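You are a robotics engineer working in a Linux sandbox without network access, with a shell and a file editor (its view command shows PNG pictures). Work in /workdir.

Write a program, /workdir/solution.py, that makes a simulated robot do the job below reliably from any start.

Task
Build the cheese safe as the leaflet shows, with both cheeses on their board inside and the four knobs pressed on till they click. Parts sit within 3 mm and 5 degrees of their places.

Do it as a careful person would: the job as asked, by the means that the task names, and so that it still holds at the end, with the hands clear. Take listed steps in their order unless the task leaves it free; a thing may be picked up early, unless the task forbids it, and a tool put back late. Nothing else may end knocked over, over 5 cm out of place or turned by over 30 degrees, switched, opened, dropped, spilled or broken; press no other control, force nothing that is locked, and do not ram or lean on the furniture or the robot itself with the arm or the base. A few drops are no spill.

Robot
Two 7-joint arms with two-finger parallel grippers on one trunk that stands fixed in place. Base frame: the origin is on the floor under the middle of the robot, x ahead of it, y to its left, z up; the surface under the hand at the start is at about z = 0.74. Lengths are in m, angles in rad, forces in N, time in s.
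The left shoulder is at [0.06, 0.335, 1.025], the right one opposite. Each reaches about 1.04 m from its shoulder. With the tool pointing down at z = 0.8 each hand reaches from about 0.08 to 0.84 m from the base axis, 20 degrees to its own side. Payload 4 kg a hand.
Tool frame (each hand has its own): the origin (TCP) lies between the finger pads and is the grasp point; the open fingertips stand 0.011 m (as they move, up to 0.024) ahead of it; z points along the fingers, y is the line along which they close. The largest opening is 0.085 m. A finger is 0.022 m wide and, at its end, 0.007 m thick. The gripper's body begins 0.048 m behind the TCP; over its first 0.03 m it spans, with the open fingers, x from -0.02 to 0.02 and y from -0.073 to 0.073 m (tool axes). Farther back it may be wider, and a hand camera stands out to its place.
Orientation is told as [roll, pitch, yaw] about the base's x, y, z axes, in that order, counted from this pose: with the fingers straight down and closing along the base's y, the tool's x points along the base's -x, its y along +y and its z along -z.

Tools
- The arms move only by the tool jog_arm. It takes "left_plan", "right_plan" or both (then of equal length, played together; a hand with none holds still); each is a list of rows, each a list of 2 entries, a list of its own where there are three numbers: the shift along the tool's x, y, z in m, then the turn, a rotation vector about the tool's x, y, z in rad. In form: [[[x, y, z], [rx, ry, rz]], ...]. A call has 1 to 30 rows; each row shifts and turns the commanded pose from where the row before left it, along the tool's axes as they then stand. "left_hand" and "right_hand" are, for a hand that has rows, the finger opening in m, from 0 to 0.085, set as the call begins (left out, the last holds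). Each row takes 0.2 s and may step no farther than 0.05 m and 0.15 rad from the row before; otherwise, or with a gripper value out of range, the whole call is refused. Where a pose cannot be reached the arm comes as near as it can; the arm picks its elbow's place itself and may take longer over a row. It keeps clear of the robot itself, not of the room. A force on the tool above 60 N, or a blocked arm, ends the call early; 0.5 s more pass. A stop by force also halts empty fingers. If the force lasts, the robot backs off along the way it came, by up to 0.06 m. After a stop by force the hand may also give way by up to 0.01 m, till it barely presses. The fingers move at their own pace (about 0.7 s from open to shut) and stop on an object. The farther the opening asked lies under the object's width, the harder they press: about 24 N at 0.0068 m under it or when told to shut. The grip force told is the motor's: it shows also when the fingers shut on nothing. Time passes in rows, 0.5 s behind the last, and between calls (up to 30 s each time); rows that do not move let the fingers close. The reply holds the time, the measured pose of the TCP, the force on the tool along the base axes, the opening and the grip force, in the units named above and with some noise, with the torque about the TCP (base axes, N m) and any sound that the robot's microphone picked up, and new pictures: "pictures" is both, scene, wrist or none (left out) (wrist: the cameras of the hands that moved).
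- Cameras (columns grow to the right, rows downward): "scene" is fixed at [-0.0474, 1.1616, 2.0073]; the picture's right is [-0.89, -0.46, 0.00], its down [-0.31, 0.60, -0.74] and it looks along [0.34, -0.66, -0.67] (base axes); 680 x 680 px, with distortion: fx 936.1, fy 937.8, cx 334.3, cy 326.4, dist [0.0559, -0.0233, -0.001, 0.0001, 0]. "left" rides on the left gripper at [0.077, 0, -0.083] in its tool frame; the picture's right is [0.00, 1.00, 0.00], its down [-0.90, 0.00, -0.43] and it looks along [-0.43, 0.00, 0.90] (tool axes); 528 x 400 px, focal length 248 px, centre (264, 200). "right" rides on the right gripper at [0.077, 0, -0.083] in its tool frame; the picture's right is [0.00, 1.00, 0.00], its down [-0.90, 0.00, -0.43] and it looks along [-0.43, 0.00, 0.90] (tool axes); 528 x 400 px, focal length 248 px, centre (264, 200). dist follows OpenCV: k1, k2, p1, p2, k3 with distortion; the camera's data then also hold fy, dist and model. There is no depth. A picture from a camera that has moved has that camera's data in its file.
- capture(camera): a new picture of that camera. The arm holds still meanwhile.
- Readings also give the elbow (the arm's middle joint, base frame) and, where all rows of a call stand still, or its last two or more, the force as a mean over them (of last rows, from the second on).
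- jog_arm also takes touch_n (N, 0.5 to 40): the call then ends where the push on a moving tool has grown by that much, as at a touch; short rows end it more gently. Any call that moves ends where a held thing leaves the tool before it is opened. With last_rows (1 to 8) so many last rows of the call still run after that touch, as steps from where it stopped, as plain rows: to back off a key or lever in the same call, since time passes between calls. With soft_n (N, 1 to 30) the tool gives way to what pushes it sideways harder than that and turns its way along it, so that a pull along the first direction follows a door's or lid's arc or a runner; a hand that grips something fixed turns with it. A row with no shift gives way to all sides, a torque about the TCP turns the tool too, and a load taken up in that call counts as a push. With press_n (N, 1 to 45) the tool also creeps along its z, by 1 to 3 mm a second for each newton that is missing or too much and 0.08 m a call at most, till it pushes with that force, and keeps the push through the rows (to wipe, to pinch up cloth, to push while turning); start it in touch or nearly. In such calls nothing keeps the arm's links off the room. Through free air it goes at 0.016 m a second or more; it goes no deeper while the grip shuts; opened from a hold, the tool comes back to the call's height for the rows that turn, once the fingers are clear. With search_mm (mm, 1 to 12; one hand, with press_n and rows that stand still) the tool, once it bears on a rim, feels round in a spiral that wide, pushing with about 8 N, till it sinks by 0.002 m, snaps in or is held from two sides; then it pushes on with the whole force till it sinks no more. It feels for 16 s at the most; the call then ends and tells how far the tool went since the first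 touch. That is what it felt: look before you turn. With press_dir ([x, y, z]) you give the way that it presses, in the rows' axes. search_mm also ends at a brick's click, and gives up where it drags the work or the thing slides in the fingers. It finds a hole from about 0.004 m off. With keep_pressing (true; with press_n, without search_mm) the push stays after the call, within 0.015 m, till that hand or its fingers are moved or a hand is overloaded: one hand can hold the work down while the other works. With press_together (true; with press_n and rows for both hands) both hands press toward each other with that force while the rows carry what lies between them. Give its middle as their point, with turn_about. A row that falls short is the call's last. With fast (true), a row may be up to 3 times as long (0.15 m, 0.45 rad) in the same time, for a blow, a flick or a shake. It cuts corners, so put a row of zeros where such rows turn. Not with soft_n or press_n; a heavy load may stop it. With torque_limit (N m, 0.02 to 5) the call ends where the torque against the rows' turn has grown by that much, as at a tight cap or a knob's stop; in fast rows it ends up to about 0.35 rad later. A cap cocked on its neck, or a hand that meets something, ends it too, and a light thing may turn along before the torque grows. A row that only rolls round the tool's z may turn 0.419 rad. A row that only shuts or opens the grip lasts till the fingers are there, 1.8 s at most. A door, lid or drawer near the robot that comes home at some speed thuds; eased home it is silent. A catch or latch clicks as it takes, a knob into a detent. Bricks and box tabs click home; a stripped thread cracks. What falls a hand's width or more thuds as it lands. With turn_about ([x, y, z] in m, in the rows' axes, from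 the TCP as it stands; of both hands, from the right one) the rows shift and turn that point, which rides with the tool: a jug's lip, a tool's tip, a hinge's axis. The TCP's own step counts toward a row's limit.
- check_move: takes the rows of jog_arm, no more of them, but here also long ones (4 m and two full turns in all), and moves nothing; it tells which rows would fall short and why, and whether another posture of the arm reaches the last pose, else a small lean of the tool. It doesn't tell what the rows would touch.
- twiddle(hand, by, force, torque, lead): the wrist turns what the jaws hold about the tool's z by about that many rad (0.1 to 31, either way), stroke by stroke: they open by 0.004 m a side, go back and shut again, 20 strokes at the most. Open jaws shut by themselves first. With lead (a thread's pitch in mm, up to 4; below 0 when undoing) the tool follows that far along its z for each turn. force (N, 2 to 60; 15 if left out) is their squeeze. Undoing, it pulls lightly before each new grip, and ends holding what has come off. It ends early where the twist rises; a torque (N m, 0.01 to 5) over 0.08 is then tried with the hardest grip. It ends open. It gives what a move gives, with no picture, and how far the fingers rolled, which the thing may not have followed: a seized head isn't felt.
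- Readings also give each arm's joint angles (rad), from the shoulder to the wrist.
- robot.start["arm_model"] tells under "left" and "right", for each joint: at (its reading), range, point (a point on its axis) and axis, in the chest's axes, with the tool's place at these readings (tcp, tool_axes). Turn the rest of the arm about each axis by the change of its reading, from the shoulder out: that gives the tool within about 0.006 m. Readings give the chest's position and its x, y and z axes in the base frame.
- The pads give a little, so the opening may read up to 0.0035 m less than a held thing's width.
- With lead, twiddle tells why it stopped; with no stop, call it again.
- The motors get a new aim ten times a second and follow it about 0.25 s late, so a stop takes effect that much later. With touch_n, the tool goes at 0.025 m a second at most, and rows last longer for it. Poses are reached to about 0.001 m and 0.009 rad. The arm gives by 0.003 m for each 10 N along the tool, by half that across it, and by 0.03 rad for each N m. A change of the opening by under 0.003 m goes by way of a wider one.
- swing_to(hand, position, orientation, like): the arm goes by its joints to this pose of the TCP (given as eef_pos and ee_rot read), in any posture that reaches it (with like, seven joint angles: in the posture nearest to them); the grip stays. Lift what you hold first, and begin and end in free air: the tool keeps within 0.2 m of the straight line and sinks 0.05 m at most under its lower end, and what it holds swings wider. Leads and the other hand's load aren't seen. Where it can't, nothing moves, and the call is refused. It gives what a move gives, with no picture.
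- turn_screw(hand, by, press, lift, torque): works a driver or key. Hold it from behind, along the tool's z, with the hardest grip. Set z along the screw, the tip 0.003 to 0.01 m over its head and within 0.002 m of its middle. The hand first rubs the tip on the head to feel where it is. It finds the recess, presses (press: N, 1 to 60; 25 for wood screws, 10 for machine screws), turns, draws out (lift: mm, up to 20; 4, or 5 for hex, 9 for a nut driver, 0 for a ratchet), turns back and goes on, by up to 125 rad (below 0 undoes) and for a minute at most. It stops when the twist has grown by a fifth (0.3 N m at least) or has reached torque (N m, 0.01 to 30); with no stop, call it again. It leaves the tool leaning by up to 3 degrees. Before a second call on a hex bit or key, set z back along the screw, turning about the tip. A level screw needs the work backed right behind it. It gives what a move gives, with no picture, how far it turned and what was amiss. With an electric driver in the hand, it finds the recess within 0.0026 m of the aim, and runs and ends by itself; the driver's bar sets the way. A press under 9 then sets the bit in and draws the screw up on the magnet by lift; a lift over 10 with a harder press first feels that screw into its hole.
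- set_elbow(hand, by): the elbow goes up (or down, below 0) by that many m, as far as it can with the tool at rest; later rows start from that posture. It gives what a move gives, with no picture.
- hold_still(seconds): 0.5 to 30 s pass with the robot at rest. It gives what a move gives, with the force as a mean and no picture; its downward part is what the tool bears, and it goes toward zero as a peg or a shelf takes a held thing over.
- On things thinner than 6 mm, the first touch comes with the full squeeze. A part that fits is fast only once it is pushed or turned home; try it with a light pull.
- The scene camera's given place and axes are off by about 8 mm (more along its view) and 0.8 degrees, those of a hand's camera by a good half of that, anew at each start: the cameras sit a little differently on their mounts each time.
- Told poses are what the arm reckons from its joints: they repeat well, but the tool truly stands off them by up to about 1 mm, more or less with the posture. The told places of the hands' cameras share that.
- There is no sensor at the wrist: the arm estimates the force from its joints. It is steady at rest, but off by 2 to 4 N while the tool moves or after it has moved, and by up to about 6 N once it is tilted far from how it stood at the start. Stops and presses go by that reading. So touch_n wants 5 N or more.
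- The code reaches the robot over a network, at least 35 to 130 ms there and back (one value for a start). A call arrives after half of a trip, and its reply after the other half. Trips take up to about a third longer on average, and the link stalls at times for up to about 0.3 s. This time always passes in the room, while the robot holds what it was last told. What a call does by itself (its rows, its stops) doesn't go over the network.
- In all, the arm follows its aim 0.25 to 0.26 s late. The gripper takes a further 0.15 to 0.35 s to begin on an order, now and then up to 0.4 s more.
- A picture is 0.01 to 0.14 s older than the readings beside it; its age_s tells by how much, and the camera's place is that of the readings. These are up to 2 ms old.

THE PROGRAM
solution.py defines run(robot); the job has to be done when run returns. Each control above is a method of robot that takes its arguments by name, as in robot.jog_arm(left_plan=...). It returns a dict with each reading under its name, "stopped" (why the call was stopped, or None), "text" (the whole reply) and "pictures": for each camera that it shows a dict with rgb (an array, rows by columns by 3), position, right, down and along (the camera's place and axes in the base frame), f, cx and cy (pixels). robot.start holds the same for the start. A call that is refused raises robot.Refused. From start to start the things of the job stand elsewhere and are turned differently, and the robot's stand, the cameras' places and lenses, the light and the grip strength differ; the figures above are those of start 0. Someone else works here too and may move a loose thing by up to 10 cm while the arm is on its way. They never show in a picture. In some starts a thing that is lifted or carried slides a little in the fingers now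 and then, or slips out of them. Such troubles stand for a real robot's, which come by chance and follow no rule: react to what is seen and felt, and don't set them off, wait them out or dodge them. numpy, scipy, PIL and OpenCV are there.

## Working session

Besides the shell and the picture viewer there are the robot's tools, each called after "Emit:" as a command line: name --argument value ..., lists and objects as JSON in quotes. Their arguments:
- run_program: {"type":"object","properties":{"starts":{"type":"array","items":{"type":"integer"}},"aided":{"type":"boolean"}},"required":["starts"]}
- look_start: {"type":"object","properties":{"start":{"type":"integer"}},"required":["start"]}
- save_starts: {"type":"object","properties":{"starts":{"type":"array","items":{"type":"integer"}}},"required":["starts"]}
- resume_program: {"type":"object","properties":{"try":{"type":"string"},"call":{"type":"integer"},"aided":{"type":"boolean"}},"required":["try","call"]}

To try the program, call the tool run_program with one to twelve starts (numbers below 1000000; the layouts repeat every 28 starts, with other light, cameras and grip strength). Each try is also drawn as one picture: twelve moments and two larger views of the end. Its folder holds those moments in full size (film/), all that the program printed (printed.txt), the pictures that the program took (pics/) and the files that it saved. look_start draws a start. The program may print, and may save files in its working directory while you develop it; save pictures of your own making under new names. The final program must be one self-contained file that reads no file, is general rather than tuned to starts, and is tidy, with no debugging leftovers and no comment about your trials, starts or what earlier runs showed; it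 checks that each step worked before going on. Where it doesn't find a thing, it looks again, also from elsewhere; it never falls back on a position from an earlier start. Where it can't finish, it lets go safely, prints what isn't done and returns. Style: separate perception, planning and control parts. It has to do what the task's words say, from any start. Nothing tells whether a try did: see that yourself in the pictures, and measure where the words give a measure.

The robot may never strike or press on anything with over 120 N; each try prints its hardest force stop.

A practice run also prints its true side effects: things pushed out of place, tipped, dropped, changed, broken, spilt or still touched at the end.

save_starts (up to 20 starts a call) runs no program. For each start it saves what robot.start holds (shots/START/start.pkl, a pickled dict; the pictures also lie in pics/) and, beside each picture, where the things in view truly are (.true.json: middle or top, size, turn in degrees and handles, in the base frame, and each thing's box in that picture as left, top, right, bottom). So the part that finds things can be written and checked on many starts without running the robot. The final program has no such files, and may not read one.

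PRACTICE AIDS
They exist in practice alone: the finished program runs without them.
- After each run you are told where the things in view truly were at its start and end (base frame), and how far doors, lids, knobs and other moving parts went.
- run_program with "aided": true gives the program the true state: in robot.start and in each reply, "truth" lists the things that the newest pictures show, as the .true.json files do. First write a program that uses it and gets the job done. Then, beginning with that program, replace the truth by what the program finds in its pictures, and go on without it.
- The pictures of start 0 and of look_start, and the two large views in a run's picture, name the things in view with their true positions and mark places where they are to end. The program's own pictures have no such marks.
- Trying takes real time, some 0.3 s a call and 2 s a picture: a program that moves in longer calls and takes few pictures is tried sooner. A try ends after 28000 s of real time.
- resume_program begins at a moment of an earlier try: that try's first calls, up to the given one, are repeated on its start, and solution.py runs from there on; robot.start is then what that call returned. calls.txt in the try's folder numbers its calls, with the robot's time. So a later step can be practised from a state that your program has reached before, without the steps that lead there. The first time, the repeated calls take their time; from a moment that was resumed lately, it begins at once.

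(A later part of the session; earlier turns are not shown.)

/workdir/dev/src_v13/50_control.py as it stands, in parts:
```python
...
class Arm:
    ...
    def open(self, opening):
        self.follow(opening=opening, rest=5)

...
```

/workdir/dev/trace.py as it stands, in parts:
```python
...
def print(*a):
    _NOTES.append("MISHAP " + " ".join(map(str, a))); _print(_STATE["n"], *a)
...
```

Emit:
run_program --starts '[320,321,322,323,324,325,326,327,328,329,330,331]'

```text
start 320: the program ran to its end; ended at 991 s after 317 calls; force stops 0; side effects: none; picture: runs/043_start320/film.png
truly, at the start (base frame, m): cheese safe base middle [0.56, -0.168, 0.757], turned -9.0 degrees; corner post middle [0.506, 0.177, 0.811], turned -121.0 degrees; corner post middle [0.48, 0.135, 0.811], turned -121.0 degrees; corner post middle [0.454, 0.092, 0.811], turned -121.0 degrees; corner post middle [0.428, 0.049, 0.811], turned -121.0 degrees; short gauze panel middle [0.593, -0.37, 0.792], turned -89.0 degrees; short gauze panel middle [0.633, -0.37, 0.792], turned -89.0 degrees; long gauze panel middle [0.673, -0.369, 0.792], turned -89.0 degrees; long gauze panel middle [0.713, -0.369, 0.792], turned -89.0 degrees; cheese board middle [0.462, -0.343, 0.758], turned -6.0 degrees; small goat cheese middle [0.794, -0.496, 0.755], turned 16.0 degrees; small goat cheese middle [0.635, -0.504, 0.755], turned 5.0 degrees; cheese safe roof middle [0.645, 0.105, 0.761], turned -90.0 degrees; wooden knob middle [0.776, 0.117, 0.753], turned -170.0 degrees; wooden knob middle [0.697, 0.314, 0.753], turned -26.0 degrees; wooden knob middle [0.51, 0.302, 0.753], turned 152.0 degrees
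truly, at the end (base frame, m): cheese safe base middle [0.56, -0.168, 0.757], turned -9.0 degrees; corner post middle [0.63, -0.235, 0.816], turned 81.0 degrees; corner post middle [0.472, -0.211, 0.816], turned -8.0 degrees; short gauze panel middle [0.481, -0.156, 0.813], turned 81.0 degrees; long gauze panel middle [0.552, -0.223, 0.813], turned -9.0 degrees; cheese board middle [0.56, -0.168, 0.787], turned -9.0 degrees; small goat cheese middle [0.527, -0.163, 0.793], turned 37.0 degrees; cheese safe roof middle [0.56, -0.168, 0.88], turned 171.0 degrees; wooden knob middle [0.489, -0.101, 0.882], turned 121.0 degrees; wooden knob middle [0.63, -0.235, 0.882], turned 84.0 degrees; wooden knob middle [0.472, -0.211, 0.882], turned 89.0 degrees
the board fell out of the fingers; looking again
the cheese safe is built

start 321: the program ran to its end; ended at 954 s after 296 calls; force stops 0; side effects: none; picture: runs/043_start321/film.png
truly, at the start (base frame, m): cheese safe base middle [0.546, -0.145, 0.757], turned 137.0 degrees; corner post middle [0.471, 0.2, 0.811], turned -110.0 degrees; corner post middle [0.454, 0.153, 0.811], turned -110.0 degrees; corner post middle [0.437, 0.106, 0.811], turned -110.0 degrees; corner post middle [0.42, 0.059, 0.811], turned -110.0 degrees; short gauze panel middle [0.593, -0.387, 0.792], turned -109.0 degrees; short gauze panel middle [0.631, -0.4, 0.792], turned -109.0 degrees; long gauze panel middle [0.669, -0.413, 0.792], turned -109.0 degrees; long gauze panel middle [0.707, -0.425, 0.792], turned -109.0 degrees; cheese board middle [0.43, -0.37, 0.758], turned 32.0 degrees; small goat cheese middle [0.526, -0.612, 0.755], turned -121.0 degrees; small goat cheese middle [0.493, -0.505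, 0.755], turned 70.0 degrees; cheese safe roof middle [0.642, 0.137, 0.761], turned -85.0 degrees; wooden knob middle [0.558, 0.289, 0.753], turned -159.0 degrees; wooden knob middle [0.83, 0.255, 0.753], turned 68.0 degrees; wooden knob middle [0.504, 0.336, 0.753], turned 14.0 degrees
truly, at the end (base frame, m): cheese safe base middle [0.546, -0.145, 0.757], turned 137.0 degrees; corner post middle [0.567, -0.24, 0.816], turned 47.0 degrees; corner post middle [0.449, -0.132, 0.817], turned -41.0 degrees; short gauze panel middle [0.487, -0.091, 0.813], turned -133.0 degrees; long gauze panel middle [0.508, -0.186, 0.813], turned 137.0 degrees; cheese board middle [0.546, -0.145, 0.787], turned 138.0 degrees; small goat cheese middle [0.523, -0.123, 0.793], turned -117.0 degrees; cheese safe roof middle [0.546, -0.146, 0.88], turned -43.0 degrees; wooden knob middle [0.525, -0.05, 0.882], turned 159.0 degrees; wooden knob middle [0.449, -0.132, 0.882], turned 40.0 degrees; wooden knob middle [0.643, -0.158, 0.882], turned -29.0 degrees; wooden knob middle [0.567, -0.24, 0.882], turned -179.0 degrees
the cheese isn't where it was; looking again
the cheese safe is built

start 322: the program ran to its end; ended at 930 s after 290 calls; force stops 0; side effects: none; picture: runs/043_start322/film.png
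truly, at the start (base frame, m): cheese safe base middle [0.553, 0.01, 0.757], turned -163.0 degrees; corner post middle [0.513, 0.31, 0.811], turned -100.0 degrees; corner post middle [0.504, 0.261, 0.811], turned -100.0 degrees; corner post middle [0.495, 0.212, 0.811], turned -100.0 degrees; corner post middle [0.486, 0.163, 0.811], turned -100.0 degrees; short gauze panel middle [0.615, -0.248, 0.792], turned -92.0 degrees; short gauze panel middle [0.655, -0.249, 0.792], turned -92.0 degrees; long gauze panel middle [0.695, -0.25, 0.792], turned -92.0 degrees; long gauze panel middle [0.735, -0.252, 0.792], turned -92.0 degrees; cheese board middle [0.49, -0.21, 0.758], turned 28.0 degrees; small goat cheese middle [0.481, -0.48, 0.755], turned 128.0 degrees; small goat cheese middle [0.514, -0.355, 0.755], turned -93.0 degrees; cheese safe roof middle [0.645, 0.255, 0.761], turned -90.0 degrees; wooden knob middle [0.777, 0.354, 0.753], turned 130.0 degrees; wooden knob middle [0.709, 0.403, 0.753], turned -73.0 degrees; wooden knob middle [0.777, 0.113, 0.753], turned 177.0 degrees
truly, at the end (base frame, m): cheese safe base middle [0.553, 0.01, 0.757], turned -163.0 degrees; corner post middle [0.46, 0.041, 0.817], turned -73.0 degrees; corner post middle [0.493, -0.067, 0.816], turned 17.0 degrees; short gauze panel middle [0.477, -0.013, 0.813], turned -73.0 degrees; cheese safe roof middle [0.553, 0.01, 0.88], turned -163.0 degrees; wooden knob middle [0.493, -0.067, 0.882], turned 42.0 degrees; wooden knob middle [0.646, -0.021, 0.882], turned -116.0 degrees; wooden knob middle [0.461, 0.041, 0.882], turned -167.0 degrees; wooden knob middle [0.614, 0.087, 0.882], turned -141.0 degrees
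the cheese safe is built

start 323: the program ran to its end; ended at 920 s after 293 calls; force stops 0; side effects: none; picture: runs/043_start323/film.png
truly, at the start (base frame, m): cheese safe base middle [0.54, -0.134, 0.757], turned 179.0 degrees; corner post middle [0.539, 0.235, 0.811], turned -104.0 degrees; corner post middle [0.528, 0.187, 0.811], turned -104.0 degrees; corner post middle [0.516, 0.138, 0.811], turned -104.0 degrees; corner post middle [0.504, 0.09, 0.811], turned -104.0 degrees; short gauze panel middle [0.704, -0.302, 0.792], turned -88.0 degrees; short gauze panel middle [0.744, -0.301, 0.792], turned -88.0 degrees; long gauze panel middle [0.784, -0.299, 0.792], turned -88.0 degrees; long gauze panel middle [0.824, -0.298, 0.792], turned -88.0 degrees; cheese board middle [0.764, -0.109, 0.758], turned 93.0 degrees; small goat cheese middle [0.565, -0.519, 0.755], turned -94.0 degrees; small goat cheese middle [0.564, -0.33, 0.755], turned -118.0 degrees; cheese safe roof middle [0.691, 0.111, 0.761], turned -107.0 degrees; wooden knob middle [0.865, 0.219, 0.753], turned 35.0 degrees; wooden knob middle [0.573, 0.36, 0.753], turned 81.0 degrees; wooden knob middle [0.562, 0.405, 0.753], turned 151.0 degrees
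truly, at the end (base frame, m): cheese safe base middle [0.54, -0.134, 0.757], turned 179.0 degrees; corner post middle [0.46, -0.189, 0.817], turned -1.0 degrees; long gauze panel middle [0.54, -0.19, 0.813], turned 179.0 degrees; cheese board middle [0.541, -0.134, 0.787], turned 179.0 degrees; small goat cheese middle [0.507, -0.134, 0.793], turned -104.0 degrees; cheese safe roof middle [0.54, -0.134, 0.88], turned 179.0 degrees; wooden knob middle [0.46, -0.189, 0.882], turned -56.0 degrees; wooden knob middle [0.619, -0.191, 0.882], turned 80.0 degrees; wooden knob middle [0.461, -0.077, 0.882], turned 29.0 degrees; wooden knob middle [0.621, -0.08, 0.882], turned -99.0 degrees
the cheese safe is built

start 324: the program ran to its end; ended at 871 s after 274 calls; force stops 0; side effects: none; picture: runs/043_start324/film.png
truly, at the start (base frame, m): cheese safe base middle [0.588, -0.182, 0.757], turned 14.0 degrees; corner post middle [0.445, 0.186, 0.811], turned -67.0 degrees; corner post middle [0.465, 0.14, 0.811], turned -67.0 degrees; corner post middle [0.484, 0.094, 0.811], turned -67.0 degrees; corner post middle [0.504, 0.048, 0.811], turned -67.0 degrees; short gauze panel middle [0.622, -0.425, 0.792], turned -82.0 degrees; short gauze panel middle [0.662, -0.419, 0.792], turned -82.0 degrees; long gauze panel middle [0.701, -0.414, 0.792], turned -82.0 degrees; long gauze panel middle [0.741, -0.409, 0.792], turned -82.0 degrees; cheese board middle [0.449, -0.417, 0.758], turned 54.0 degrees; small goat cheese middle [0.635, -0.587, 0.755], turned 83.0 degrees; small goat cheese middle [0.754, -0.169, 0.755], turned -105.0 degrees; cheese safe roof middle [0.636, 0.087, 0.761], turned -88.0 degrees; wooden knob middle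 [0.628, 0.238, 0.753], turned 176.0 degrees; wooden knob middle [0.694, 0.244, 0.753], turned 85.0 degrees; wooden knob middle [0.749, -0.011, 0.753], turned -16.0 degrees
truly, at the end (base frame, m): cheese safe base middle [0.588, -0.182, 0.757], turned 14.0 degrees; corner post middle [0.679, -0.218, 0.817], turned 104.0 degrees; corner post middle [0.497, -0.147, 0.817], turned -76.0 degrees; corner post middle [0.524, -0.256, 0.816], turned 13.0 degrees; short gauze panel middle [0.511, -0.202, 0.813], turned 104.0 degrees; long gauze panel middle [0.601, -0.237, 0.813], turned 14.0 degrees; long gauze panel middle [0.575, -0.129, 0.813], turned 14.0 degrees; cheese board middle [0.588, -0.182, 0.787], turned 14.0 degrees; small goat cheese middle [0.556, -0.19, 0.793], turned -107.0 degrees; cheese safe roof middle [0.588, -0.182, 0.88], turned -166.0 degrees; wooden knob middle [0.524, -0.256, 0.882], turned -5.0 degrees; wooden knob middle [0.652, -0.109, 0.882], turned 37.0 degrees; wooden knob middle [0.679, -0.218, 0.882], turned -17.0 degrees; wooden knob middle [0.497, -0.147, 0.882], turned -155.0 degrees
the cheese safe is built

start 325: the program ran to its end; ended at 815 s after 285 calls; force stops 0; side effects: none; picture: runs/043_start325/film.png
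truly, at the start (base frame, m): cheese safe base middle [0.709, -0.176, 0.757], turned 4.0 degrees; corner post middle [0.534, 0.129, 0.811], turned -90.0 degrees; corner post middle [0.534, 0.079, 0.811], turned -90.0 degrees; corner post middle [0.534, 0.029, 0.811], turned -90.0 degrees; corner post middle [0.534, -0.021, 0.811], turned -90.0 degrees; short gauze panel middle [0.62, -0.427, 0.792], turned -77.0 degrees; short gauze panel middle [0.659, -0.419, 0.792], turned -77.0 degrees; long gauze panel middle [0.698, -0.41, 0.792], turned -77.0 degrees; long gauze panel middle [0.737, -0.401, 0.792], turned -77.0 degrees; cheese board middle [0.528, -0.163, 0.758], turned 91.0 degrees; small goat cheese middle [0.737, -0.567, 0.755], turned -57.0 degrees; small goat cheese middle [0.831, -0.529, 0.755], turned -38.0 degrees; cheese safe roof middle [0.665, 0.074, 0.761], turned -93.0 degrees; wooden knob middle [0.76, 0.272, 0.753], turned -99.0 degrees; wooden knob middle [0.568, 0.216, 0.753], turned 15.0 degrees; wooden knob middle [0.785, -0.023, 0.753], turned -2.0 degrees
truly, at the end (base frame, m): cheese safe base middle [0.634, -0.194, 0.757], turned 4.0 degrees; corner post middle [0.55, -0.144, 0.817], turned -86.0 degrees; corner post middle [0.558, -0.256, 0.816], turned 4.0 degrees; short gauze panel middle [0.554, -0.2, 0.813], turned 94.0 degrees; long gauze panel middle [0.638, -0.25, 0.813], turned 4.0 degrees; cheese safe roof middle [0.634, -0.195, 0.88], turned -176.0 degrees; wooden knob middle [0.558, -0.256, 0.882], turned -140.0 degrees; wooden knob middle [0.718, -0.244, 0.882], turned -10.0 degrees; wooden knob middle [0.709, -0.132, 0.882], turned -42.0 degrees; wooden knob middle [0.55, -0.144, 0.882], turned 8.0 degrees
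the cheese safe is built

start 326: the program ran to its end; ended at 1392 s after 403 calls; force stops 0; side effects: none; picture: runs/043_start326/film.png
truly, at the start (base frame, m): cheese safe base middle [0.677, -0.069, 0.757], turned -88.0 degrees; corner post middle [0.52, 0.288, 0.811], turned -79.0 degrees; corner post middle [0.529, 0.239, 0.811], turned -79.0 degrees; corner post middle [0.539, 0.19, 0.811], turned -79.0 degrees; corner post middle [0.548, 0.141, 0.811], turned -79.0 degrees; short gauze panel middle [0.625, -0.283, 0.792], turned -95.0 degrees; short gauze panel middle [0.665, -0.286, 0.792], turned -95.0 degrees; long gauze panel middle [0.705, -0.29, 0.792], turned -95.0 degrees; long gauze panel middle [0.745, -0.293, 0.792], turned -95.0 degrees; cheese board middle [0.498, -0.229, 0.758], turned -33.0 degrees; small goat cheese middle [0.623, -0.456, 0.755], turned 47.0 degrees; small goat cheese middle [0.834, -0.409, 0.755], turned 145.0 degrees; cheese safe roof middle [0.756, 0.147, 0.761], turned 174.0 degrees; wooden knob middle [0.578, 0.463, 0.753], turned 2.0 degrees; wooden knob middle [0.612, 0.324, 0.753], turned 10.0 degrees; wooden knob middle [0.705, 0.266, 0.753], turned 32.0 degrees
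truly, at the end (base frame, m): cheese safe base middle [0.677, -0.069, 0.757], turned -88.0 degrees; corner post middle [0.619, 0.009, 0.817], turned -88.0 degrees; corner post middle [0.625, -0.151, 0.816], turned 3.0 degrees; corner post middle [0.736, -0.146, 0.817], turned 92.0 degrees; short gauze panel middle [0.681, -0.149, 0.813], turned -177.0 degrees; long gauze panel middle [0.621, -0.071, 0.813], turned -88.0 degrees; cheese safe roof middle [0.678, -0.069, 0.88], turned 92.0 degrees; wooden knob middle [0.625, -0.151, 0.882], turned -70.0 degrees; wooden knob middle [0.736, -0.146, 0.882], turned -63.0 degrees; wooden knob middle [0.731, 0.014, 0.882], turned 49.0 degrees; wooden knob middle [0.619, 0.009, 0.882], turned -39.0 degrees
the knob fell out of the fingers; looking again
the knob needs a closer look; looking again
the cheese safe is built

start 327: the program ran to its end; ended at 1066 s after 319 calls; force stops 0; side effects: none; picture: runs/043_start327/film.png
truly, at the start (base frame, m): cheese safe base middle [0.561, -0.161, 0.757], turned -78.0 degrees; corner post middle [0.506, 0.17, 0.811], turned -84.0 degrees; corner post middle [0.511, 0.121, 0.811], turned -84.0 degrees; corner post middle [0.517, 0.071, 0.811], turned -84.0 degrees; corner post middle [0.522, 0.021, 0.811], turned -84.0 degrees; short gauze panel middle [0.705, -0.371, 0.792], turned -90.0 degrees; short gauze panel middle [0.745, -0.371, 0.792], turned -90.0 degrees; long gauze panel middle [0.785, -0.371, 0.792], turned -90.0 degrees; long gauze panel middle [0.825, -0.37, 0.792], turned -90.0 degrees; cheese board middle [0.727, -0.556, 0.758], turned 71.0 degrees; small goat cheese middle [0.893, -0.439, 0.755], turned -25.0 degrees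; small goat cheese middle [0.603, -0.551, 0.755], turned -111.0 degrees; cheese safe roof middle [0.74, 0.11, 0.761], turned 112.0 degrees; wooden knob middle [0.64, 0.374, 0.753], turned -168.0 degrees; wooden knob middle [0.758, 0.321, 0.753], turned -28.0 degrees; wooden knob middle [0.588, 0.296, 0.753], turned 173.0 degrees
truly, at the end (base frame, m): cheese safe base middle [0.561, -0.161, 0.757], turned -78.0 degrees; corner post middle [0.49, -0.094, 0.816], turned -78.0 degrees; corner post middle [0.523, -0.251, 0.816], turned 12.0 degrees; short gauze panel middle [0.578, -0.239, 0.813], turned 12.0 degrees; long gauze panel middle [0.507, -0.173, 0.813], turned -78.0 degrees; cheese board middle [0.562, -0.161, 0.787], turned 102.0 degrees; small goat cheese middle [0.569, -0.193, 0.793], turned -10.0 degrees; cheese safe roof middle [0.562, -0.161, 0.88], turned 102.0 degrees; wooden knob middle [0.523, -0.251, 0.882], turned 113.0 degrees; wooden knob middle [0.6, -0.071, 0.882], turned -91.0 degrees; wooden knob middle [0.49, -0.094, 0.882], turned 124.0 degrees; wooden knob middle [0.632, -0.228, 0.882], turned -56.0 degrees
the knob isn't where it was; looking again
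the cheese safe is built

start 328: the program ran to its end; ended at 987 s after 304 calls; force stops 0; side effects: none; picture: runs/043_start328/film.png
truly, at the start (base frame, m): cheese safe base middle [0.6, -0.193, 0.757], turned -62.0 degrees; corner post middle [0.469, 0.157, 0.811], turned -89.0 degrees; corner post middle [0.47, 0.107, 0.811], turned -89.0 degrees; corner post middle [0.471, 0.057, 0.811], turned -89.0 degrees; corner post middle [0.471, 0.007, 0.811], turned -89.0 degrees; short gauze panel middle [0.571, -0.474, 0.792], turned -75.0 degrees; short gauze panel middle [0.609, -0.464, 0.792], turned -75.0 degrees; long gauze panel middle [0.648, -0.454, 0.792], turned -75.0 degrees; long gauze panel middle [0.687, -0.444, 0.792], turned -75.0 degrees; cheese board middle [0.475, -0.564, 0.758], turned 92.0 degrees; small goat cheese middle [0.712, -0.612, 0.755], turned -73.0 degrees; small goat cheese middle [0.611, -0.688, 0.755], turned 35.0 degrees; cheese safe roof middle [0.593, 0.077, 0.761], turned -93.0 degrees; wooden knob middle [0.841, 0.304, 0.753], turned -89.0 degrees; wooden knob middle [0.779, 0.102, 0.753], turned -40.0 degrees; wooden knob middle [0.843, 0.117, 0.753], turned 100.0 degrees
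truly, at the end (base frame, m): cheese safe base middle [0.6, -0.193, 0.757], turned -62.0 degrees; corner post middle [0.513, -0.149, 0.817], turned -62.0 degrees; corner post middle [0.588, -0.29, 0.816], turned 28.0 degrees; short gauze panel middle [0.637, -0.263, 0.813], turned 28.0 degrees; short gauze panel middle [0.562, -0.122, 0.813], turned 28.0 degrees; long gauze panel middle [0.551, -0.22, 0.813], turned -62.0 degrees; cheese board middle [0.6, -0.193, 0.787], turned 118.0 degrees; cheese safe roof middle [0.6, -0.194, 0.88], turned -62.0 degrees; wooden knob middle [0.588, -0.29, 0.882], turned -136.0 degrees; wooden knob middle [0.687, -0.237, 0.882], turned -57.0 degrees; wooden knob middle [0.513, -0.149, 0.882], turned 83.0 degrees; wooden knob middle [0.611, -0.097, 0.882], turned 112.0 degrees; panel holder middle [0.629, -0.459, 0.754], turned -75.0 degrees
the cheese safe is built

start 329: the program ran to its end; ended at 928 s after 303 calls; force stops 0; side effects: none; picture: runs/043_start329/film.png
truly, at the start (base frame, m): cheese safe base middle [0.551, -0.202, 0.757], turned 10.0 degrees; corner post middle [0.437, 0.177, 0.811], turned -83.0 degrees; corner post middle [0.443, 0.128, 0.811], turned -83.0 degrees; corner post middle [0.45, 0.078, 0.811], turned -83.0 degrees; corner post middle [0.456, 0.028, 0.811], turned -83.0 degrees; short gauze panel middle [0.574, -0.412, 0.792], turned -93.0 degrees; short gauze panel middle [0.614, -0.414, 0.792], turned -93.0 degrees; long gauze panel middle [0.654, -0.416, 0.792], turned -93.0 degrees; long gauze panel middle [0.694, -0.418, 0.792], turned -93.0 degrees; cheese board middle [0.45, -0.483, 0.758], turned -169.0 degrees; small goat cheese middle [0.428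, -0.386, 0.755], turned 106.0 degrees; small goat cheese middle [0.673, -0.558, 0.755], turned 108.0 degrees; cheese safe roof middle [0.626, 0.048, 0.761], turned -80.0 degrees; wooden knob middle [0.721, 0.285, 0.753], turned -38.0 degrees; wooden knob middle [0.485, 0.262, 0.753], turned -54.0 degrees; wooden knob middle [0.832, 0.122, 0.753], turned -164.0 degrees
truly, at the end (base frame, m): cheese safe base middle [0.551, -0.202, 0.757], turned 10.0 degrees; corner post middle [0.639, -0.244, 0.817], turned 99.0 degrees; corner post middle [0.463, -0.161, 0.817], turned -80.0 degrees; corner post middle [0.482, -0.271, 0.816], turned 9.0 degrees; short gauze panel middle [0.63, -0.189, 0.813], turned 99.0 degrees; short gauze panel middle [0.472, -0.216, 0.813], turned 99.0 degrees; long gauze panel middle [0.561, -0.258, 0.813], turned 10.0 degrees; cheese board middle [0.551, -0.202, 0.787], turned -170.0 degrees; small goat cheese middle [0.585, -0.197, 0.793], turned 131.0 degrees; small goat cheese middle [0.519, -0.208, 0.793], turned -167.0 degrees; cheese safe roof middle [0.551, -0.202, 0.88], turned -171.0 degrees; wooden knob middle [0.482, -0.271, 0.882], turned -118.0 degrees; wooden knob middle [0.639, -0.244, 0.882], turned -74.0 degrees; wooden knob middle [0.463, -0.161, 0.882], turned 146.0 degrees; wooden knob middle [0.621, -0.134, 0.882], turned -139.0 degrees; panel holder middle [0.634, -0.415, 0.754], turned -93.0 degrees
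the cheese can't be drawn out; looking again
the cheese safe is built

start 330: the program ran to its end; ended at 903 s after 280 calls; force stops 0; side effects: none; picture: runs/043_start330/film.png
truly, at the start (base frame, m): cheese safe base middle [0.585, -0.042, 0.757], turned 160.0 degrees; corner post middle [0.438, 0.315, 0.811], turned -80.0 degrees; corner post middle [0.446, 0.266, 0.811], turned -80.0 degrees; corner post middle [0.455, 0.217, 0.811], turned -80.0 degrees; corner post middle [0.464, 0.167, 0.811], turned -80.0 degrees; short gauze panel middle [0.599, -0.28, 0.792], turned -90.0 degrees; short gauze panel middle [0.639, -0.279, 0.792], turned -90.0 degrees; long gauze panel middle [0.679, -0.279, 0.792], turned -90.0 degrees; long gauze panel middle [0.719, -0.279, 0.792], turned -90.0 degrees; cheese board middle [0.539, -0.498, 0.758], turned 177.0 degrees; small goat cheese middle [0.469, -0.297, 0.755], turned -145.0 degrees; small goat cheese middle [0.682, -0.453, 0.755], turned -107.0 degrees; cheese safe roof middle [0.633, 0.239, 0.761], turned 2.0 degrees; wooden knob middle [0.411, 0.08, 0.753], turned 10.0 degrees; wooden knob middle [0.538, 0.354, 0.753], turned 17.0 degrees; wooden knob middle [0.477, 0.437, 0.753], turned -121.0 degrees
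truly, at the end (base frame, m): cheese safe base middle [0.585, -0.042, 0.757], turned 160.0 degrees; corner post middle [0.529, 0.038, 0.816], turned -110.0 degrees; corner post middle [0.64, -0.122, 0.816], turned 70.0 degrees; corner post middle [0.491, -0.067, 0.817], turned -20.0 degrees; short gauze panel middle [0.51, -0.014, 0.813], turned -110.0 degrees; long gauze panel middle [0.604, 0.01, 0.813], turned 160.0 degrees; long gauze panel middle [0.566, -0.094, 0.813], turned 160.0 degrees; cheese board middle [0.585, -0.042, 0.787], turned 160.0 degrees; small goat cheese middle [0.554, -0.03, 0.793], turned -151.0 degrees; cheese safe roof middle [0.585, -0.042, 0.88], turned -20.0 degrees; wooden knob middle [0.64, -0.122, 0.882], turned -10.0 degrees; wooden knob middle [0.529, 0.038, 0.882], turned 11.0 degrees; wooden knob middle [0.68, -0.017, 0.882], turned -170.0 degrees; wooden knob middle [0.491, -0.067, 0.882], turned -32.0 degrees
the cheese safe is built

start 331: the program ran to its end; ended at 1095 s after 310 calls; force stops 0; side effects: none; picture: runs/043_start331/film.png
truly, at the start (base frame, m): cheese safe base middle [0.503, -0.153, 0.757], turned -88.0 degrees; corner post middle [0.555, 0.19, 0.811], turned -105.0 degrees; corner post middle [0.543, 0.141, 0.811], turned -105.0 degrees; corner post middle [0.53, 0.093, 0.811], turned -105.0 degrees; corner post middle [0.517, 0.045, 0.811], turned -105.0 degrees; short gauze panel middle [0.535, -0.435, 0.792], turned -63.0 degrees; short gauze panel middle [0.571, -0.417, 0.792], turned -63.0 degrees; long gauze panel middle [0.607, -0.399, 0.792], turned -63.0 degrees; long gauze panel middle [0.643, -0.381, 0.792], turned -63.0 degrees; cheese board middle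 [0.76, -0.228, 0.758], turned -84.0 degrees; small goat cheese middle [0.589, -0.564, 0.755], turned 118.0 degrees; small goat cheese middle [0.641, -0.159, 0.755], turned 18.0 degrees; cheese safe roof middle [0.794, 0.29, 0.761], turned -77.0 degrees; wooden knob middle [0.553, 0.256, 0.753], turned 167.0 degrees; wooden knob middle [0.48, 0.256, 0.753], turned -67.0 degrees; wooden knob middle [0.534, 0.315, 0.753], turned 81.0 degrees
truly, at the end (base frame, m): cheese safe base middle [0.503, -0.153, 0.757], turned -88.0 degrees; corner post middle [0.445, -0.075, 0.816], turned -88.0 degrees; corner post middle [0.561, -0.231, 0.816], turned 92.0 degrees; corner post middle [0.557, -0.072, 0.816], turned -177.0 degrees; corner post middle [0.449, -0.235, 0.816], turned 1.0 degrees; short gauze panel middle [0.505, -0.233, 0.813], turned 2.0 degrees; short gauze panel middle [0.5, -0.073, 0.813], turned 2.0 degrees; long gauze panel middle [0.559, -0.152, 0.813], turned 92.0 degrees; long gauze panel middle [0.447, -0.155, 0.813], turned 92.0 degrees; cheese board middle [0.504, -0.153, 0.787], turned -89.0 degrees; small goat cheese middle [0.504, -0.186, 0.793], turned -136.0 degrees; small goat cheese middle [0.502, -0.118, 0.793], turned 80.0 degrees; cheese safe roof middle [0.502, -0.153, 0.88], turned -88.0 degrees; wooden knob middle [0.449, -0.235, 0.882], turned 48.0 degrees; wooden knob middle [0.561, -0.231, 0.882], turned -111.0 degrees; wooden knob middle [0.557, -0.072, 0.882], turned 53.0 degrees
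the knob isn't where it was; looking again
the cheese safe is built
```

```bash
cd /workdir; ls runs/043_start322 runs/043_start322/film; python -c "
from PIL import Image
im=Image.open('runs/043_start322/film.png');print(im.size)"; for s in 320 321 322 323 324 325 326 327 328 329 330 331; do echo $s $(grep -c . runs/043_start$s/calls.txt) ; done; sed -n 1,40p dev/g4.py; head -5 runs/043_start322/calls.txt | cut -c1-300
```

```text
runs/043_start322:
calls.txt
film
film.png
pics
printed.txt
solution.py

runs/043_start322/film:
00_0s.png
01_35s.png
02_74s.png
03_138s.png
04_178s.png
05_228s.png
06_301s.png
07_377s.png
08_467s.png
09_581s.png
10_724s.png
11_930s.png
(1280, 1000)
320 317
321 296
322 290
323 293
324 274
325 285
326 403
327 319
328 304
329 303
330 280
331 310
import cv2,sys,numpy as np,glob
run=sys.argv[1];ims=[]
for n in sys.argv[2:]:
    f=glob.glob(f'/workdir/runs/{run}/pics/{int(n):03d}_*.png')[0]
    im=cv2.resize((255*(cv2.imread(f)/255)**.7).astype(np.uint8),(396,300),interpolation=cv2.INTER_AREA);cv2.putText(im,f.split('/')[-1][:-4],(5,20),0,.6,(0,0,255),2);ims.append(im)
ims+=[ims[0]*0]*(-len(ims)%4)
cv2.imwrite('a.png',np.vstack([np.hstack(ims[i:i+4]) for i in range(0,len(ims),4)]))
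1 7.9 s swing_to
2 16.9 s swing_to
3 17.7 s jog_arm
4 23.4 s swing_to
5 24.1 s jog_arm
```

View /workdir/runs/043_start322/film.png

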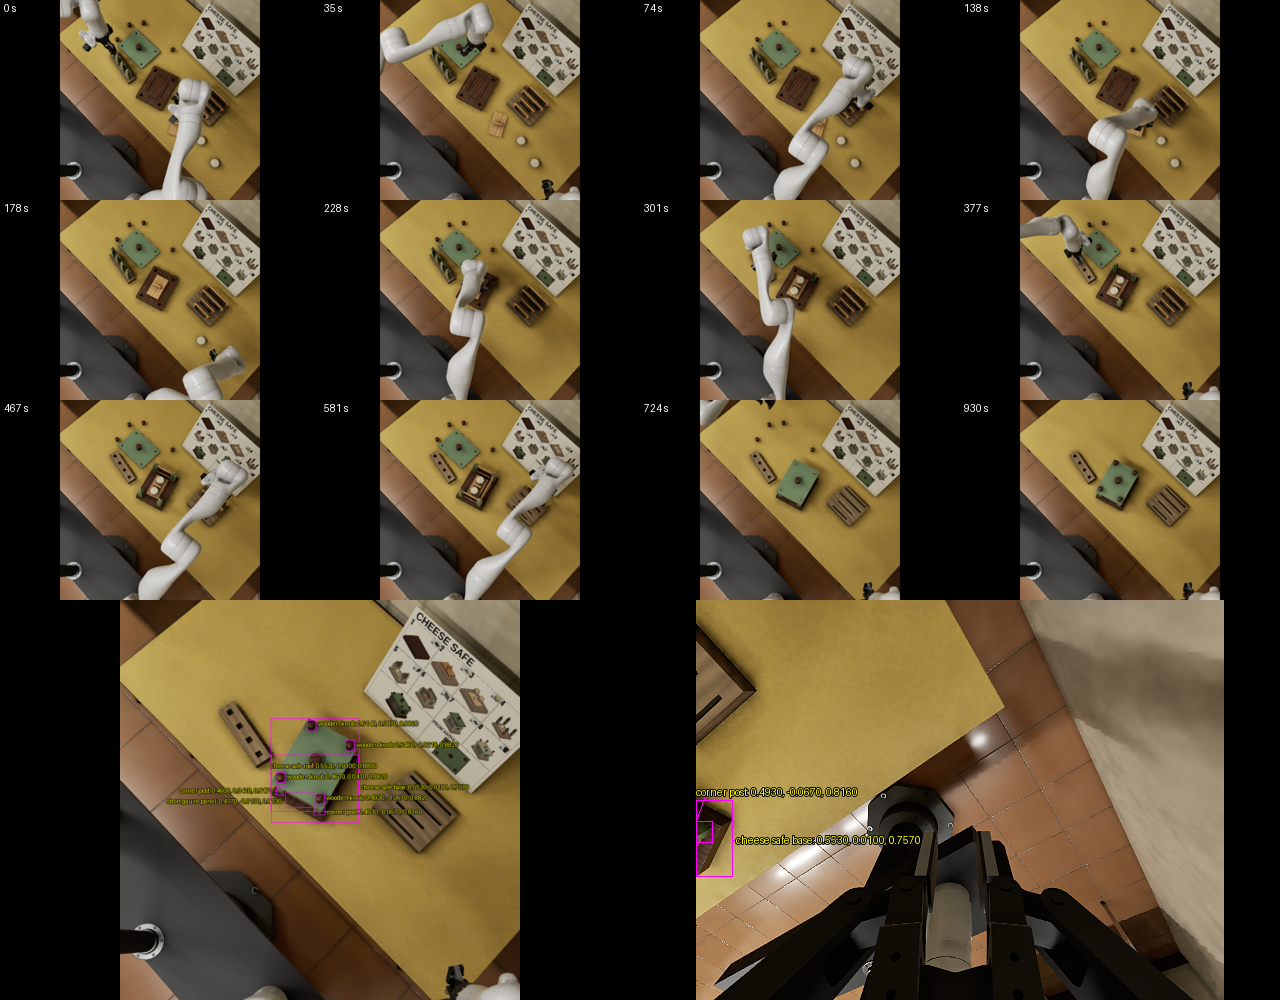

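```bash
cd /workdir; cat > dev/g5.py <<'E'
import cv2,sys,numpy as np,glob
run=sys.argv[1];starts=sys.argv[2:]
rows=[]
for s in starts:
    fs=sorted(glob.glob(f'/workdir/runs/{run}_start{s}/film/*.png'))
    row=[]
    for i in (7,8,9,11):
        im=cv2.imread(fs[i]); h,w=im.shape[:2]
        im=im[int(.12*h):int(.82*h),int(.15*w):int(.85*w)]
        im=cv2.resize((255*(im/255)**.75).astype(np.uint8),(330,330),interpolation=cv2.INTER_AREA)
        cv2.putText(im,s+' '+fs[i].split('/')[-1][:-4],(5,20),0,.6,(0,0,255),2);row.append(im)
    rows.append(np.hstack(row))
cv2.imwrite('/workdir/dev/a.png',np.vstack(rows))
E
python dev/g5.py 043 320 321 323 324; cp dev/a.png dev/a1.png; python dev/g5.py 043 325 326 327 328; cp dev/a.png dev/a2.png;  python dev/g5.py 043 329 330 331; cp dev/a.png dev/a3.png
```

```text
(no output)
```

View /workdir/dev/a1.png

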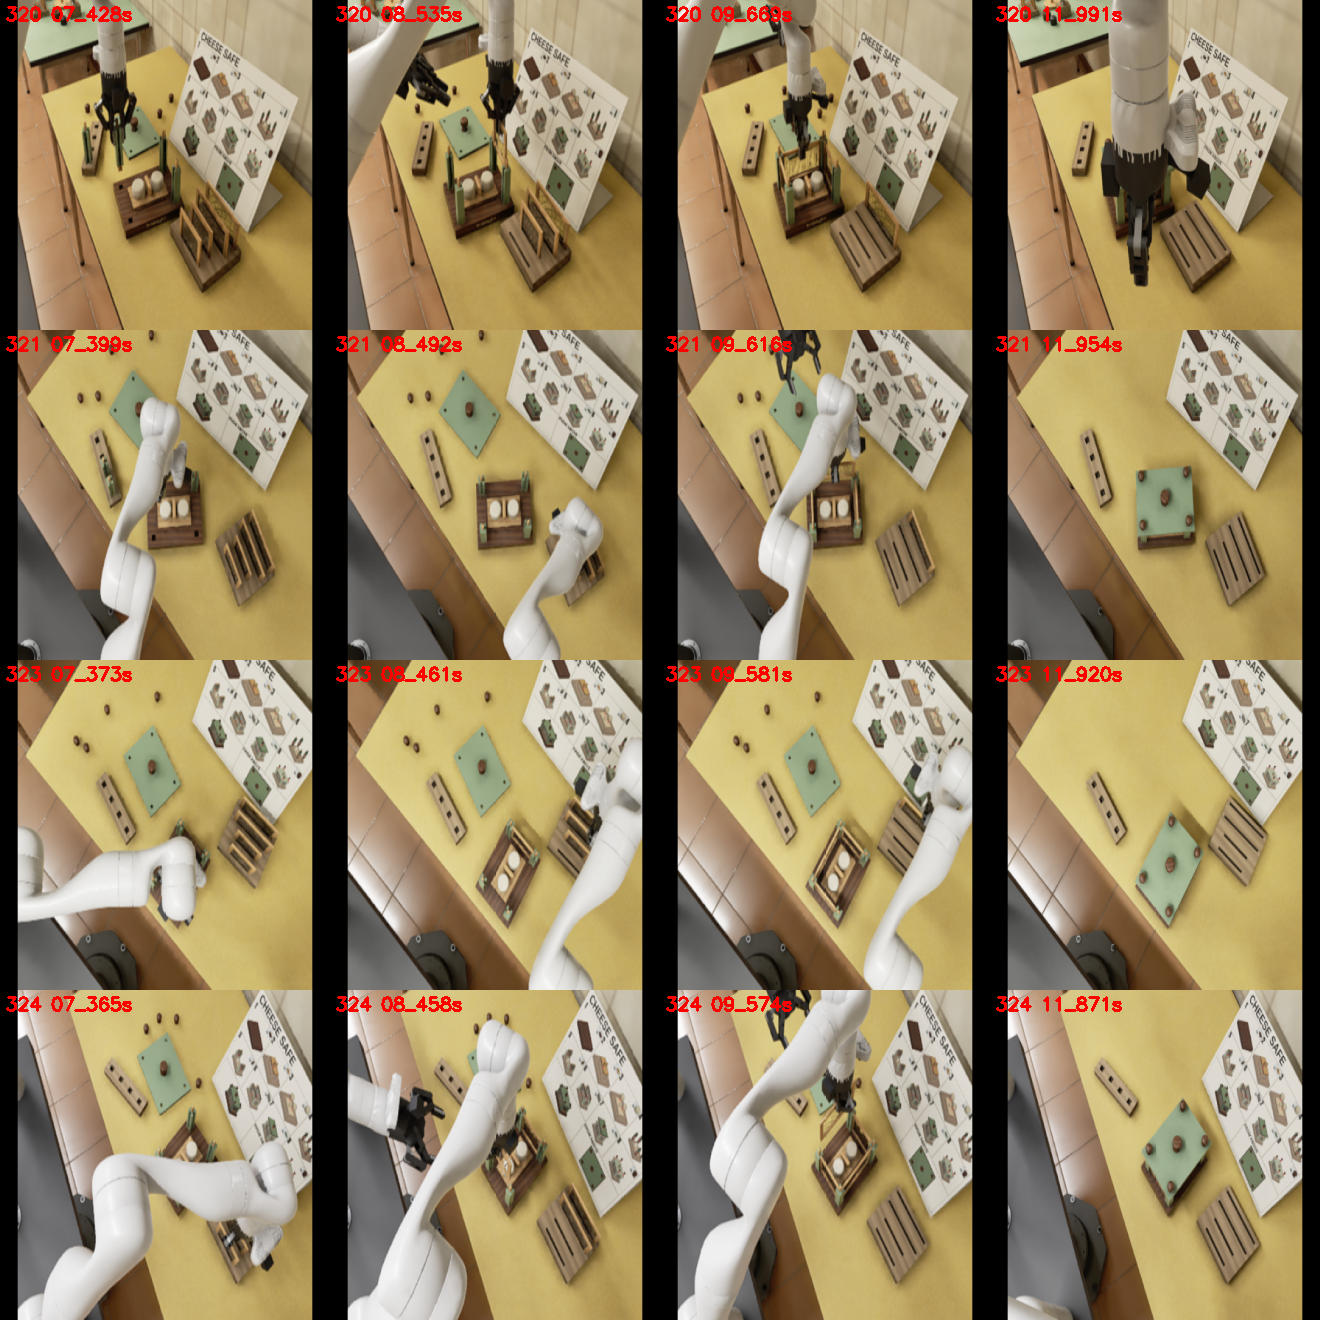

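View /workdir/dev/a2.png

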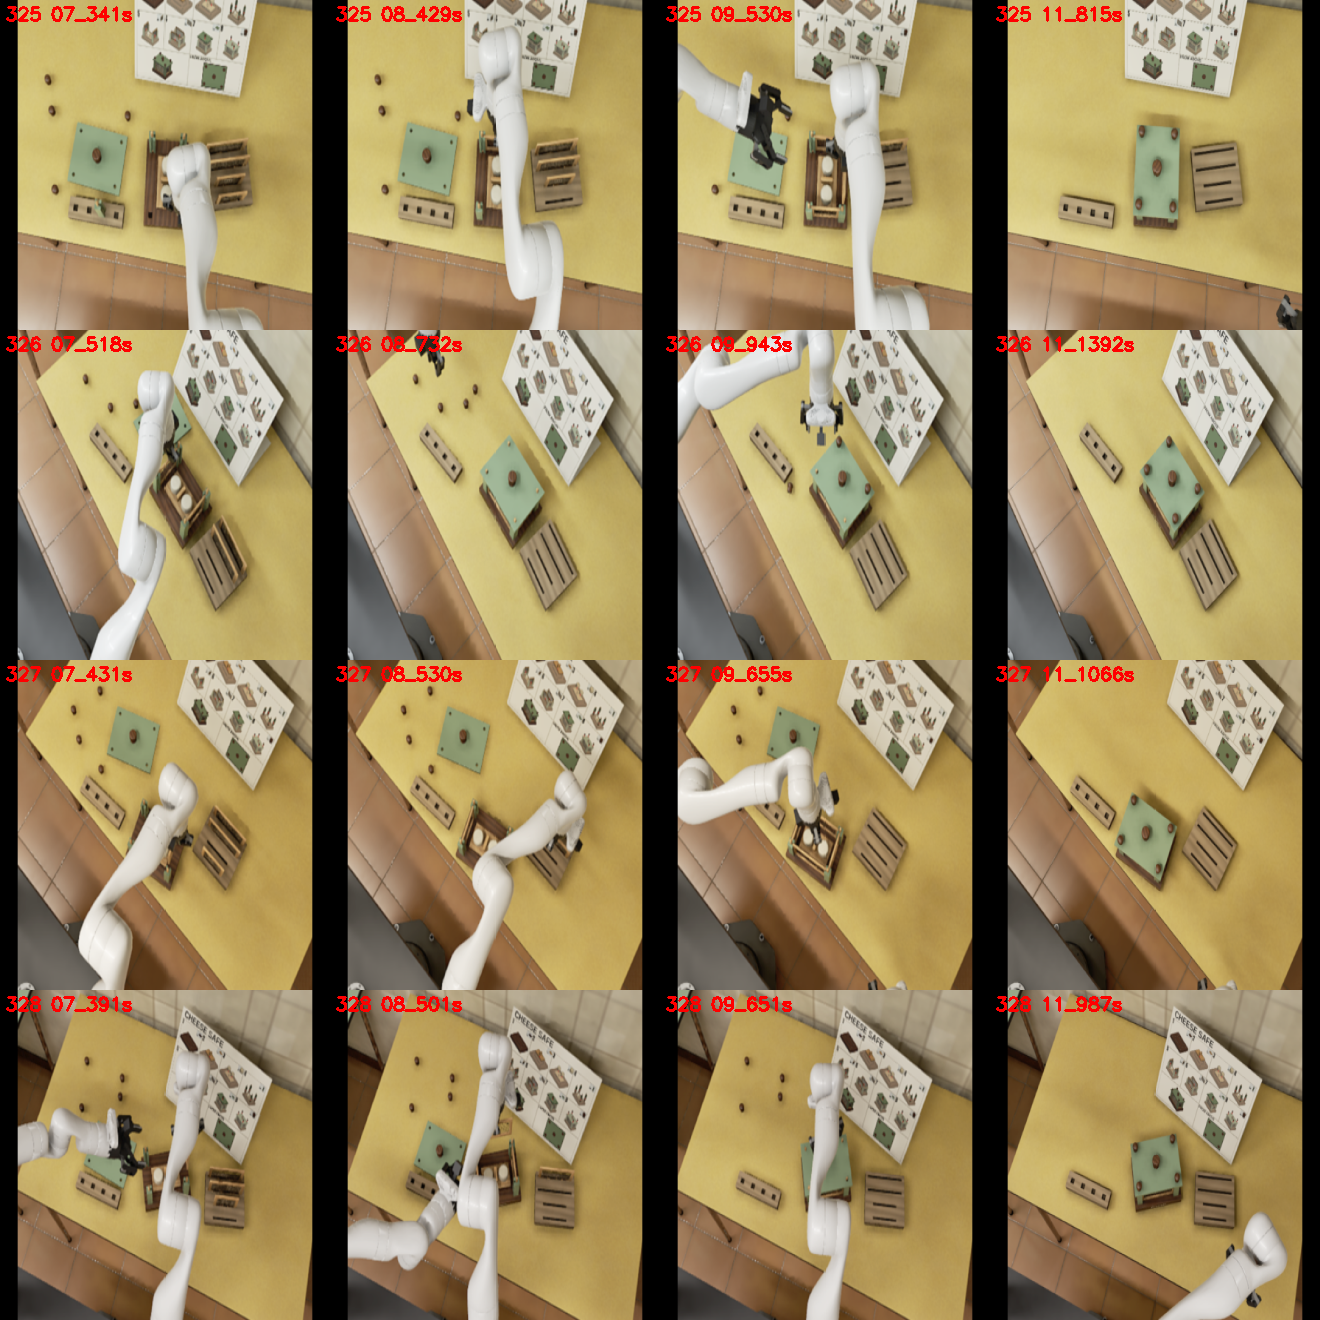

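View /workdir/dev/a3.png

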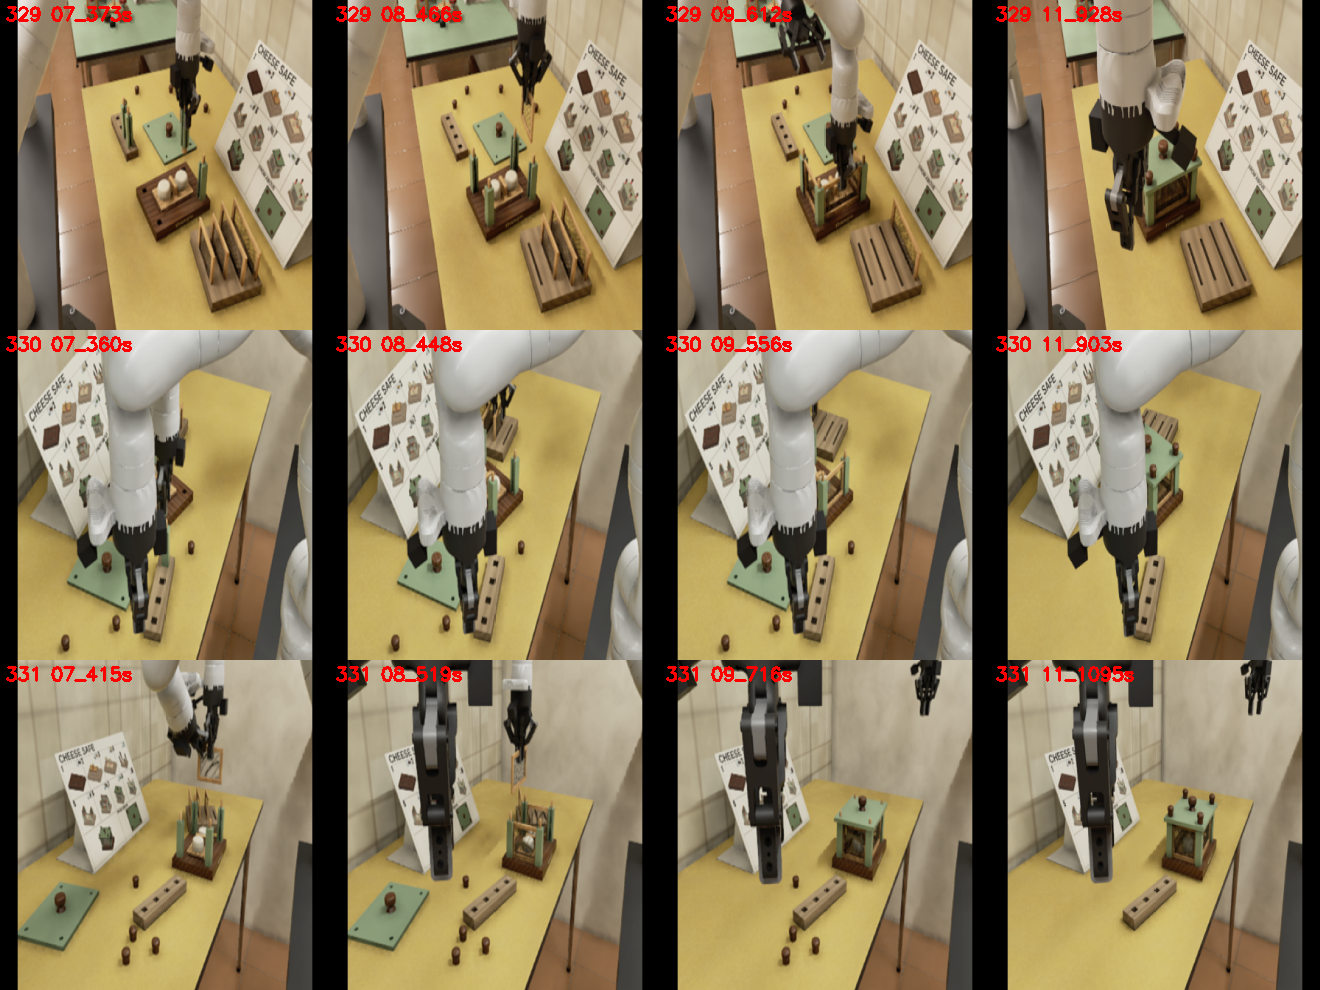

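```bash
cd /workdir; grep -n "drawn out" -B28 -A14 dev/src/60_job.py | sed -n 1,120p; sed -n 30,80p runs/043_start329/calls.txt | cut -c1-120; ls runs/043_start329/pics | head -60 | tr '\n' ' '
```

```text
204-            arm.follow(shifted(arm.aim, 1.5 * MM * way))
205-
206-    def gripped(self, pick):
207-        """The load of a hand that has just shut: the pads have centred the thing and turned it square to them."""
208-        error = along_pads(inverse(pick.arm.tool) @ pick.thing.pose @ pick.grip.tool)
209-        return Load(pick.thing, error @ inverse(pick.grip.tool), pick.grip, pick.thing.pose)
210-
211-    def take(self, pick):
212-        """Grips a thing and draws it out of its place."""
213-        arm, thing, grip = pick.arm, pick.thing, pick.grip
214-        self.reach(pick)
215-        if grip.outward:
216-            arm.follow(arm.aim @ pose(13 * MM * Z), touch_n=5, rest=3)
217-            arm.follow(arm.aim @ pose(1.2 * MM * Z))
218-            for opening in (3.5 * MM, 0.3 * MM, -3 * MM):
219-                arm.follow(opening=grip.width + opening, rest=4)
220-        if thing.shape is CHEESE:
221-            arm.grip_gently(grip.width)
222-        else:
223-            arm.shut()
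224-        if not arm.holds(grip.width):
225-            self.give_up(pick, f"the fingers missed the {thing.name}")
226-        load, low = self.gripped(pick), arm.tool
227-        arm.follow(arm.linkage.eased(shifted(arm.aim, Planner.DRAW * lane(arm.aim))), pace=0.008, rest=2)
228-        if not arm.holds(grip.width):
229-            self.give_up(pick, f"the {thing.name} slipped out")
230-        if gap(arm.tool, low)[0] < Planner.DRAW / 2:
231-            arm.follow(low, touch_n=8)
232:            self.give_up(pick, f"the {thing.name} can't be drawn out")
233-        thing.holder, thing.fumbles, thing.glimpses, self.load = None, 0, (), load
234-
235-    def give_up(self, pick, reason):
236-        """Draws the fingers off a thing that they have failed to take; other grips are favoured from then on."""
237-        pick.grip.cost += 0.3
238-        pick.thing.fumbles += 1
239-        pick.arm.open(pick.grip.opening)
240-        pick.arm.follow(pick.arm.linkage.eased(shifted(pick.arm.aim, 0.05 * lane(pick.arm.aim))))
241-        raise Mishap(reason, pick.thing)
242-
243-    def see_load(self):
244-        """Measures how the thing sits in the hand."""
245-        self.carry()
246-        thing, _, grip, _ = self.load
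30 153.5 s jog_arm
31 158.3 s jog_arm
32 160.9 s swing_to
33 162.9 s jog_arm
34 170.6 s jog_arm
35 171.5 s jog_arm
36 173.6 s jog_arm
37 176.1 s jog_arm
38 177.9 s jog_arm
39 181.9 s jog_arm
40 185.2 s jog_arm
41 186.9 s jog_arm
42 187.9 s jog_arm
43 190.0 s jog_arm
44 191.6 s jog_arm
45 196.7 s jog_arm
46 201.8 s jog_arm
47 202.7 s jog_arm
48 204.8 s jog_arm
49 207.3 s jog_arm
50 209.3 s jog_arm
51 212.2 s jog_arm
52 213.0 s jog_arm
53 214.4 s hold_still
54 215.4 s jog_arm
55 217.6 s jog_arm
56 219.0 s jog_arm
57 224.1 s jog_arm
58 225.1 s jog_arm
59 228.6 s jog_arm
60 229.6 s jog_arm
61 235.4 s jog_arm
62 236.4 s jog_arm
63 237.7 s jog_arm
64 250.8 s swing_to
65 252.2 s jog_arm
66 255.1 s jog_arm
67 268.5 s jog_arm
68 274.1 s jog_arm
69 275.1 s jog_arm
70 277.2 s jog_arm
71 279.7 s jog_arm
72 281.1 s hold_still
73 283.1 s jog_arm
74 285.5 s jog_arm
75 287.3 s jog_arm
76 294.0 s jog_arm
77 297.4 s jog_arm
78 299.1 s jog_arm
79 300.2 s jog_arm
80 302.4 s jog_arm
000_left.json 000_left.png 000_right.json 000_right.png 000_scene.json 000_scene.png 005_left.json 005_left.png 008_left.json 008_left.png 011_left.json 011_left.png 014_left.json 014_left.png 018_right.json 018_right.png 021_right.json 021_right.png 024_right.json 024_right.png 027_right.json 027_right.png 030_right.json 030_right.png 033_right.json 033_right.png 037_right.json 037_right.png 038_right.json 038_right.png 040_right.json 040_right.png 043_right.json 043_right.png 048_right.json 048_right.png 051_right.json 051_right.png 054_right.json 054_right.png 056_right.json 056_right.png 057_right.json 057_right.png 060_right.json 060_right.png 063_right.json 063_right.png 066_right.json 066_right.png 077_right.json 077_right.png 080_right.json 080_right.png 082_right.json 082_right.png 088_right.json 088_right.png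 091_right.json 091_right.png 
```

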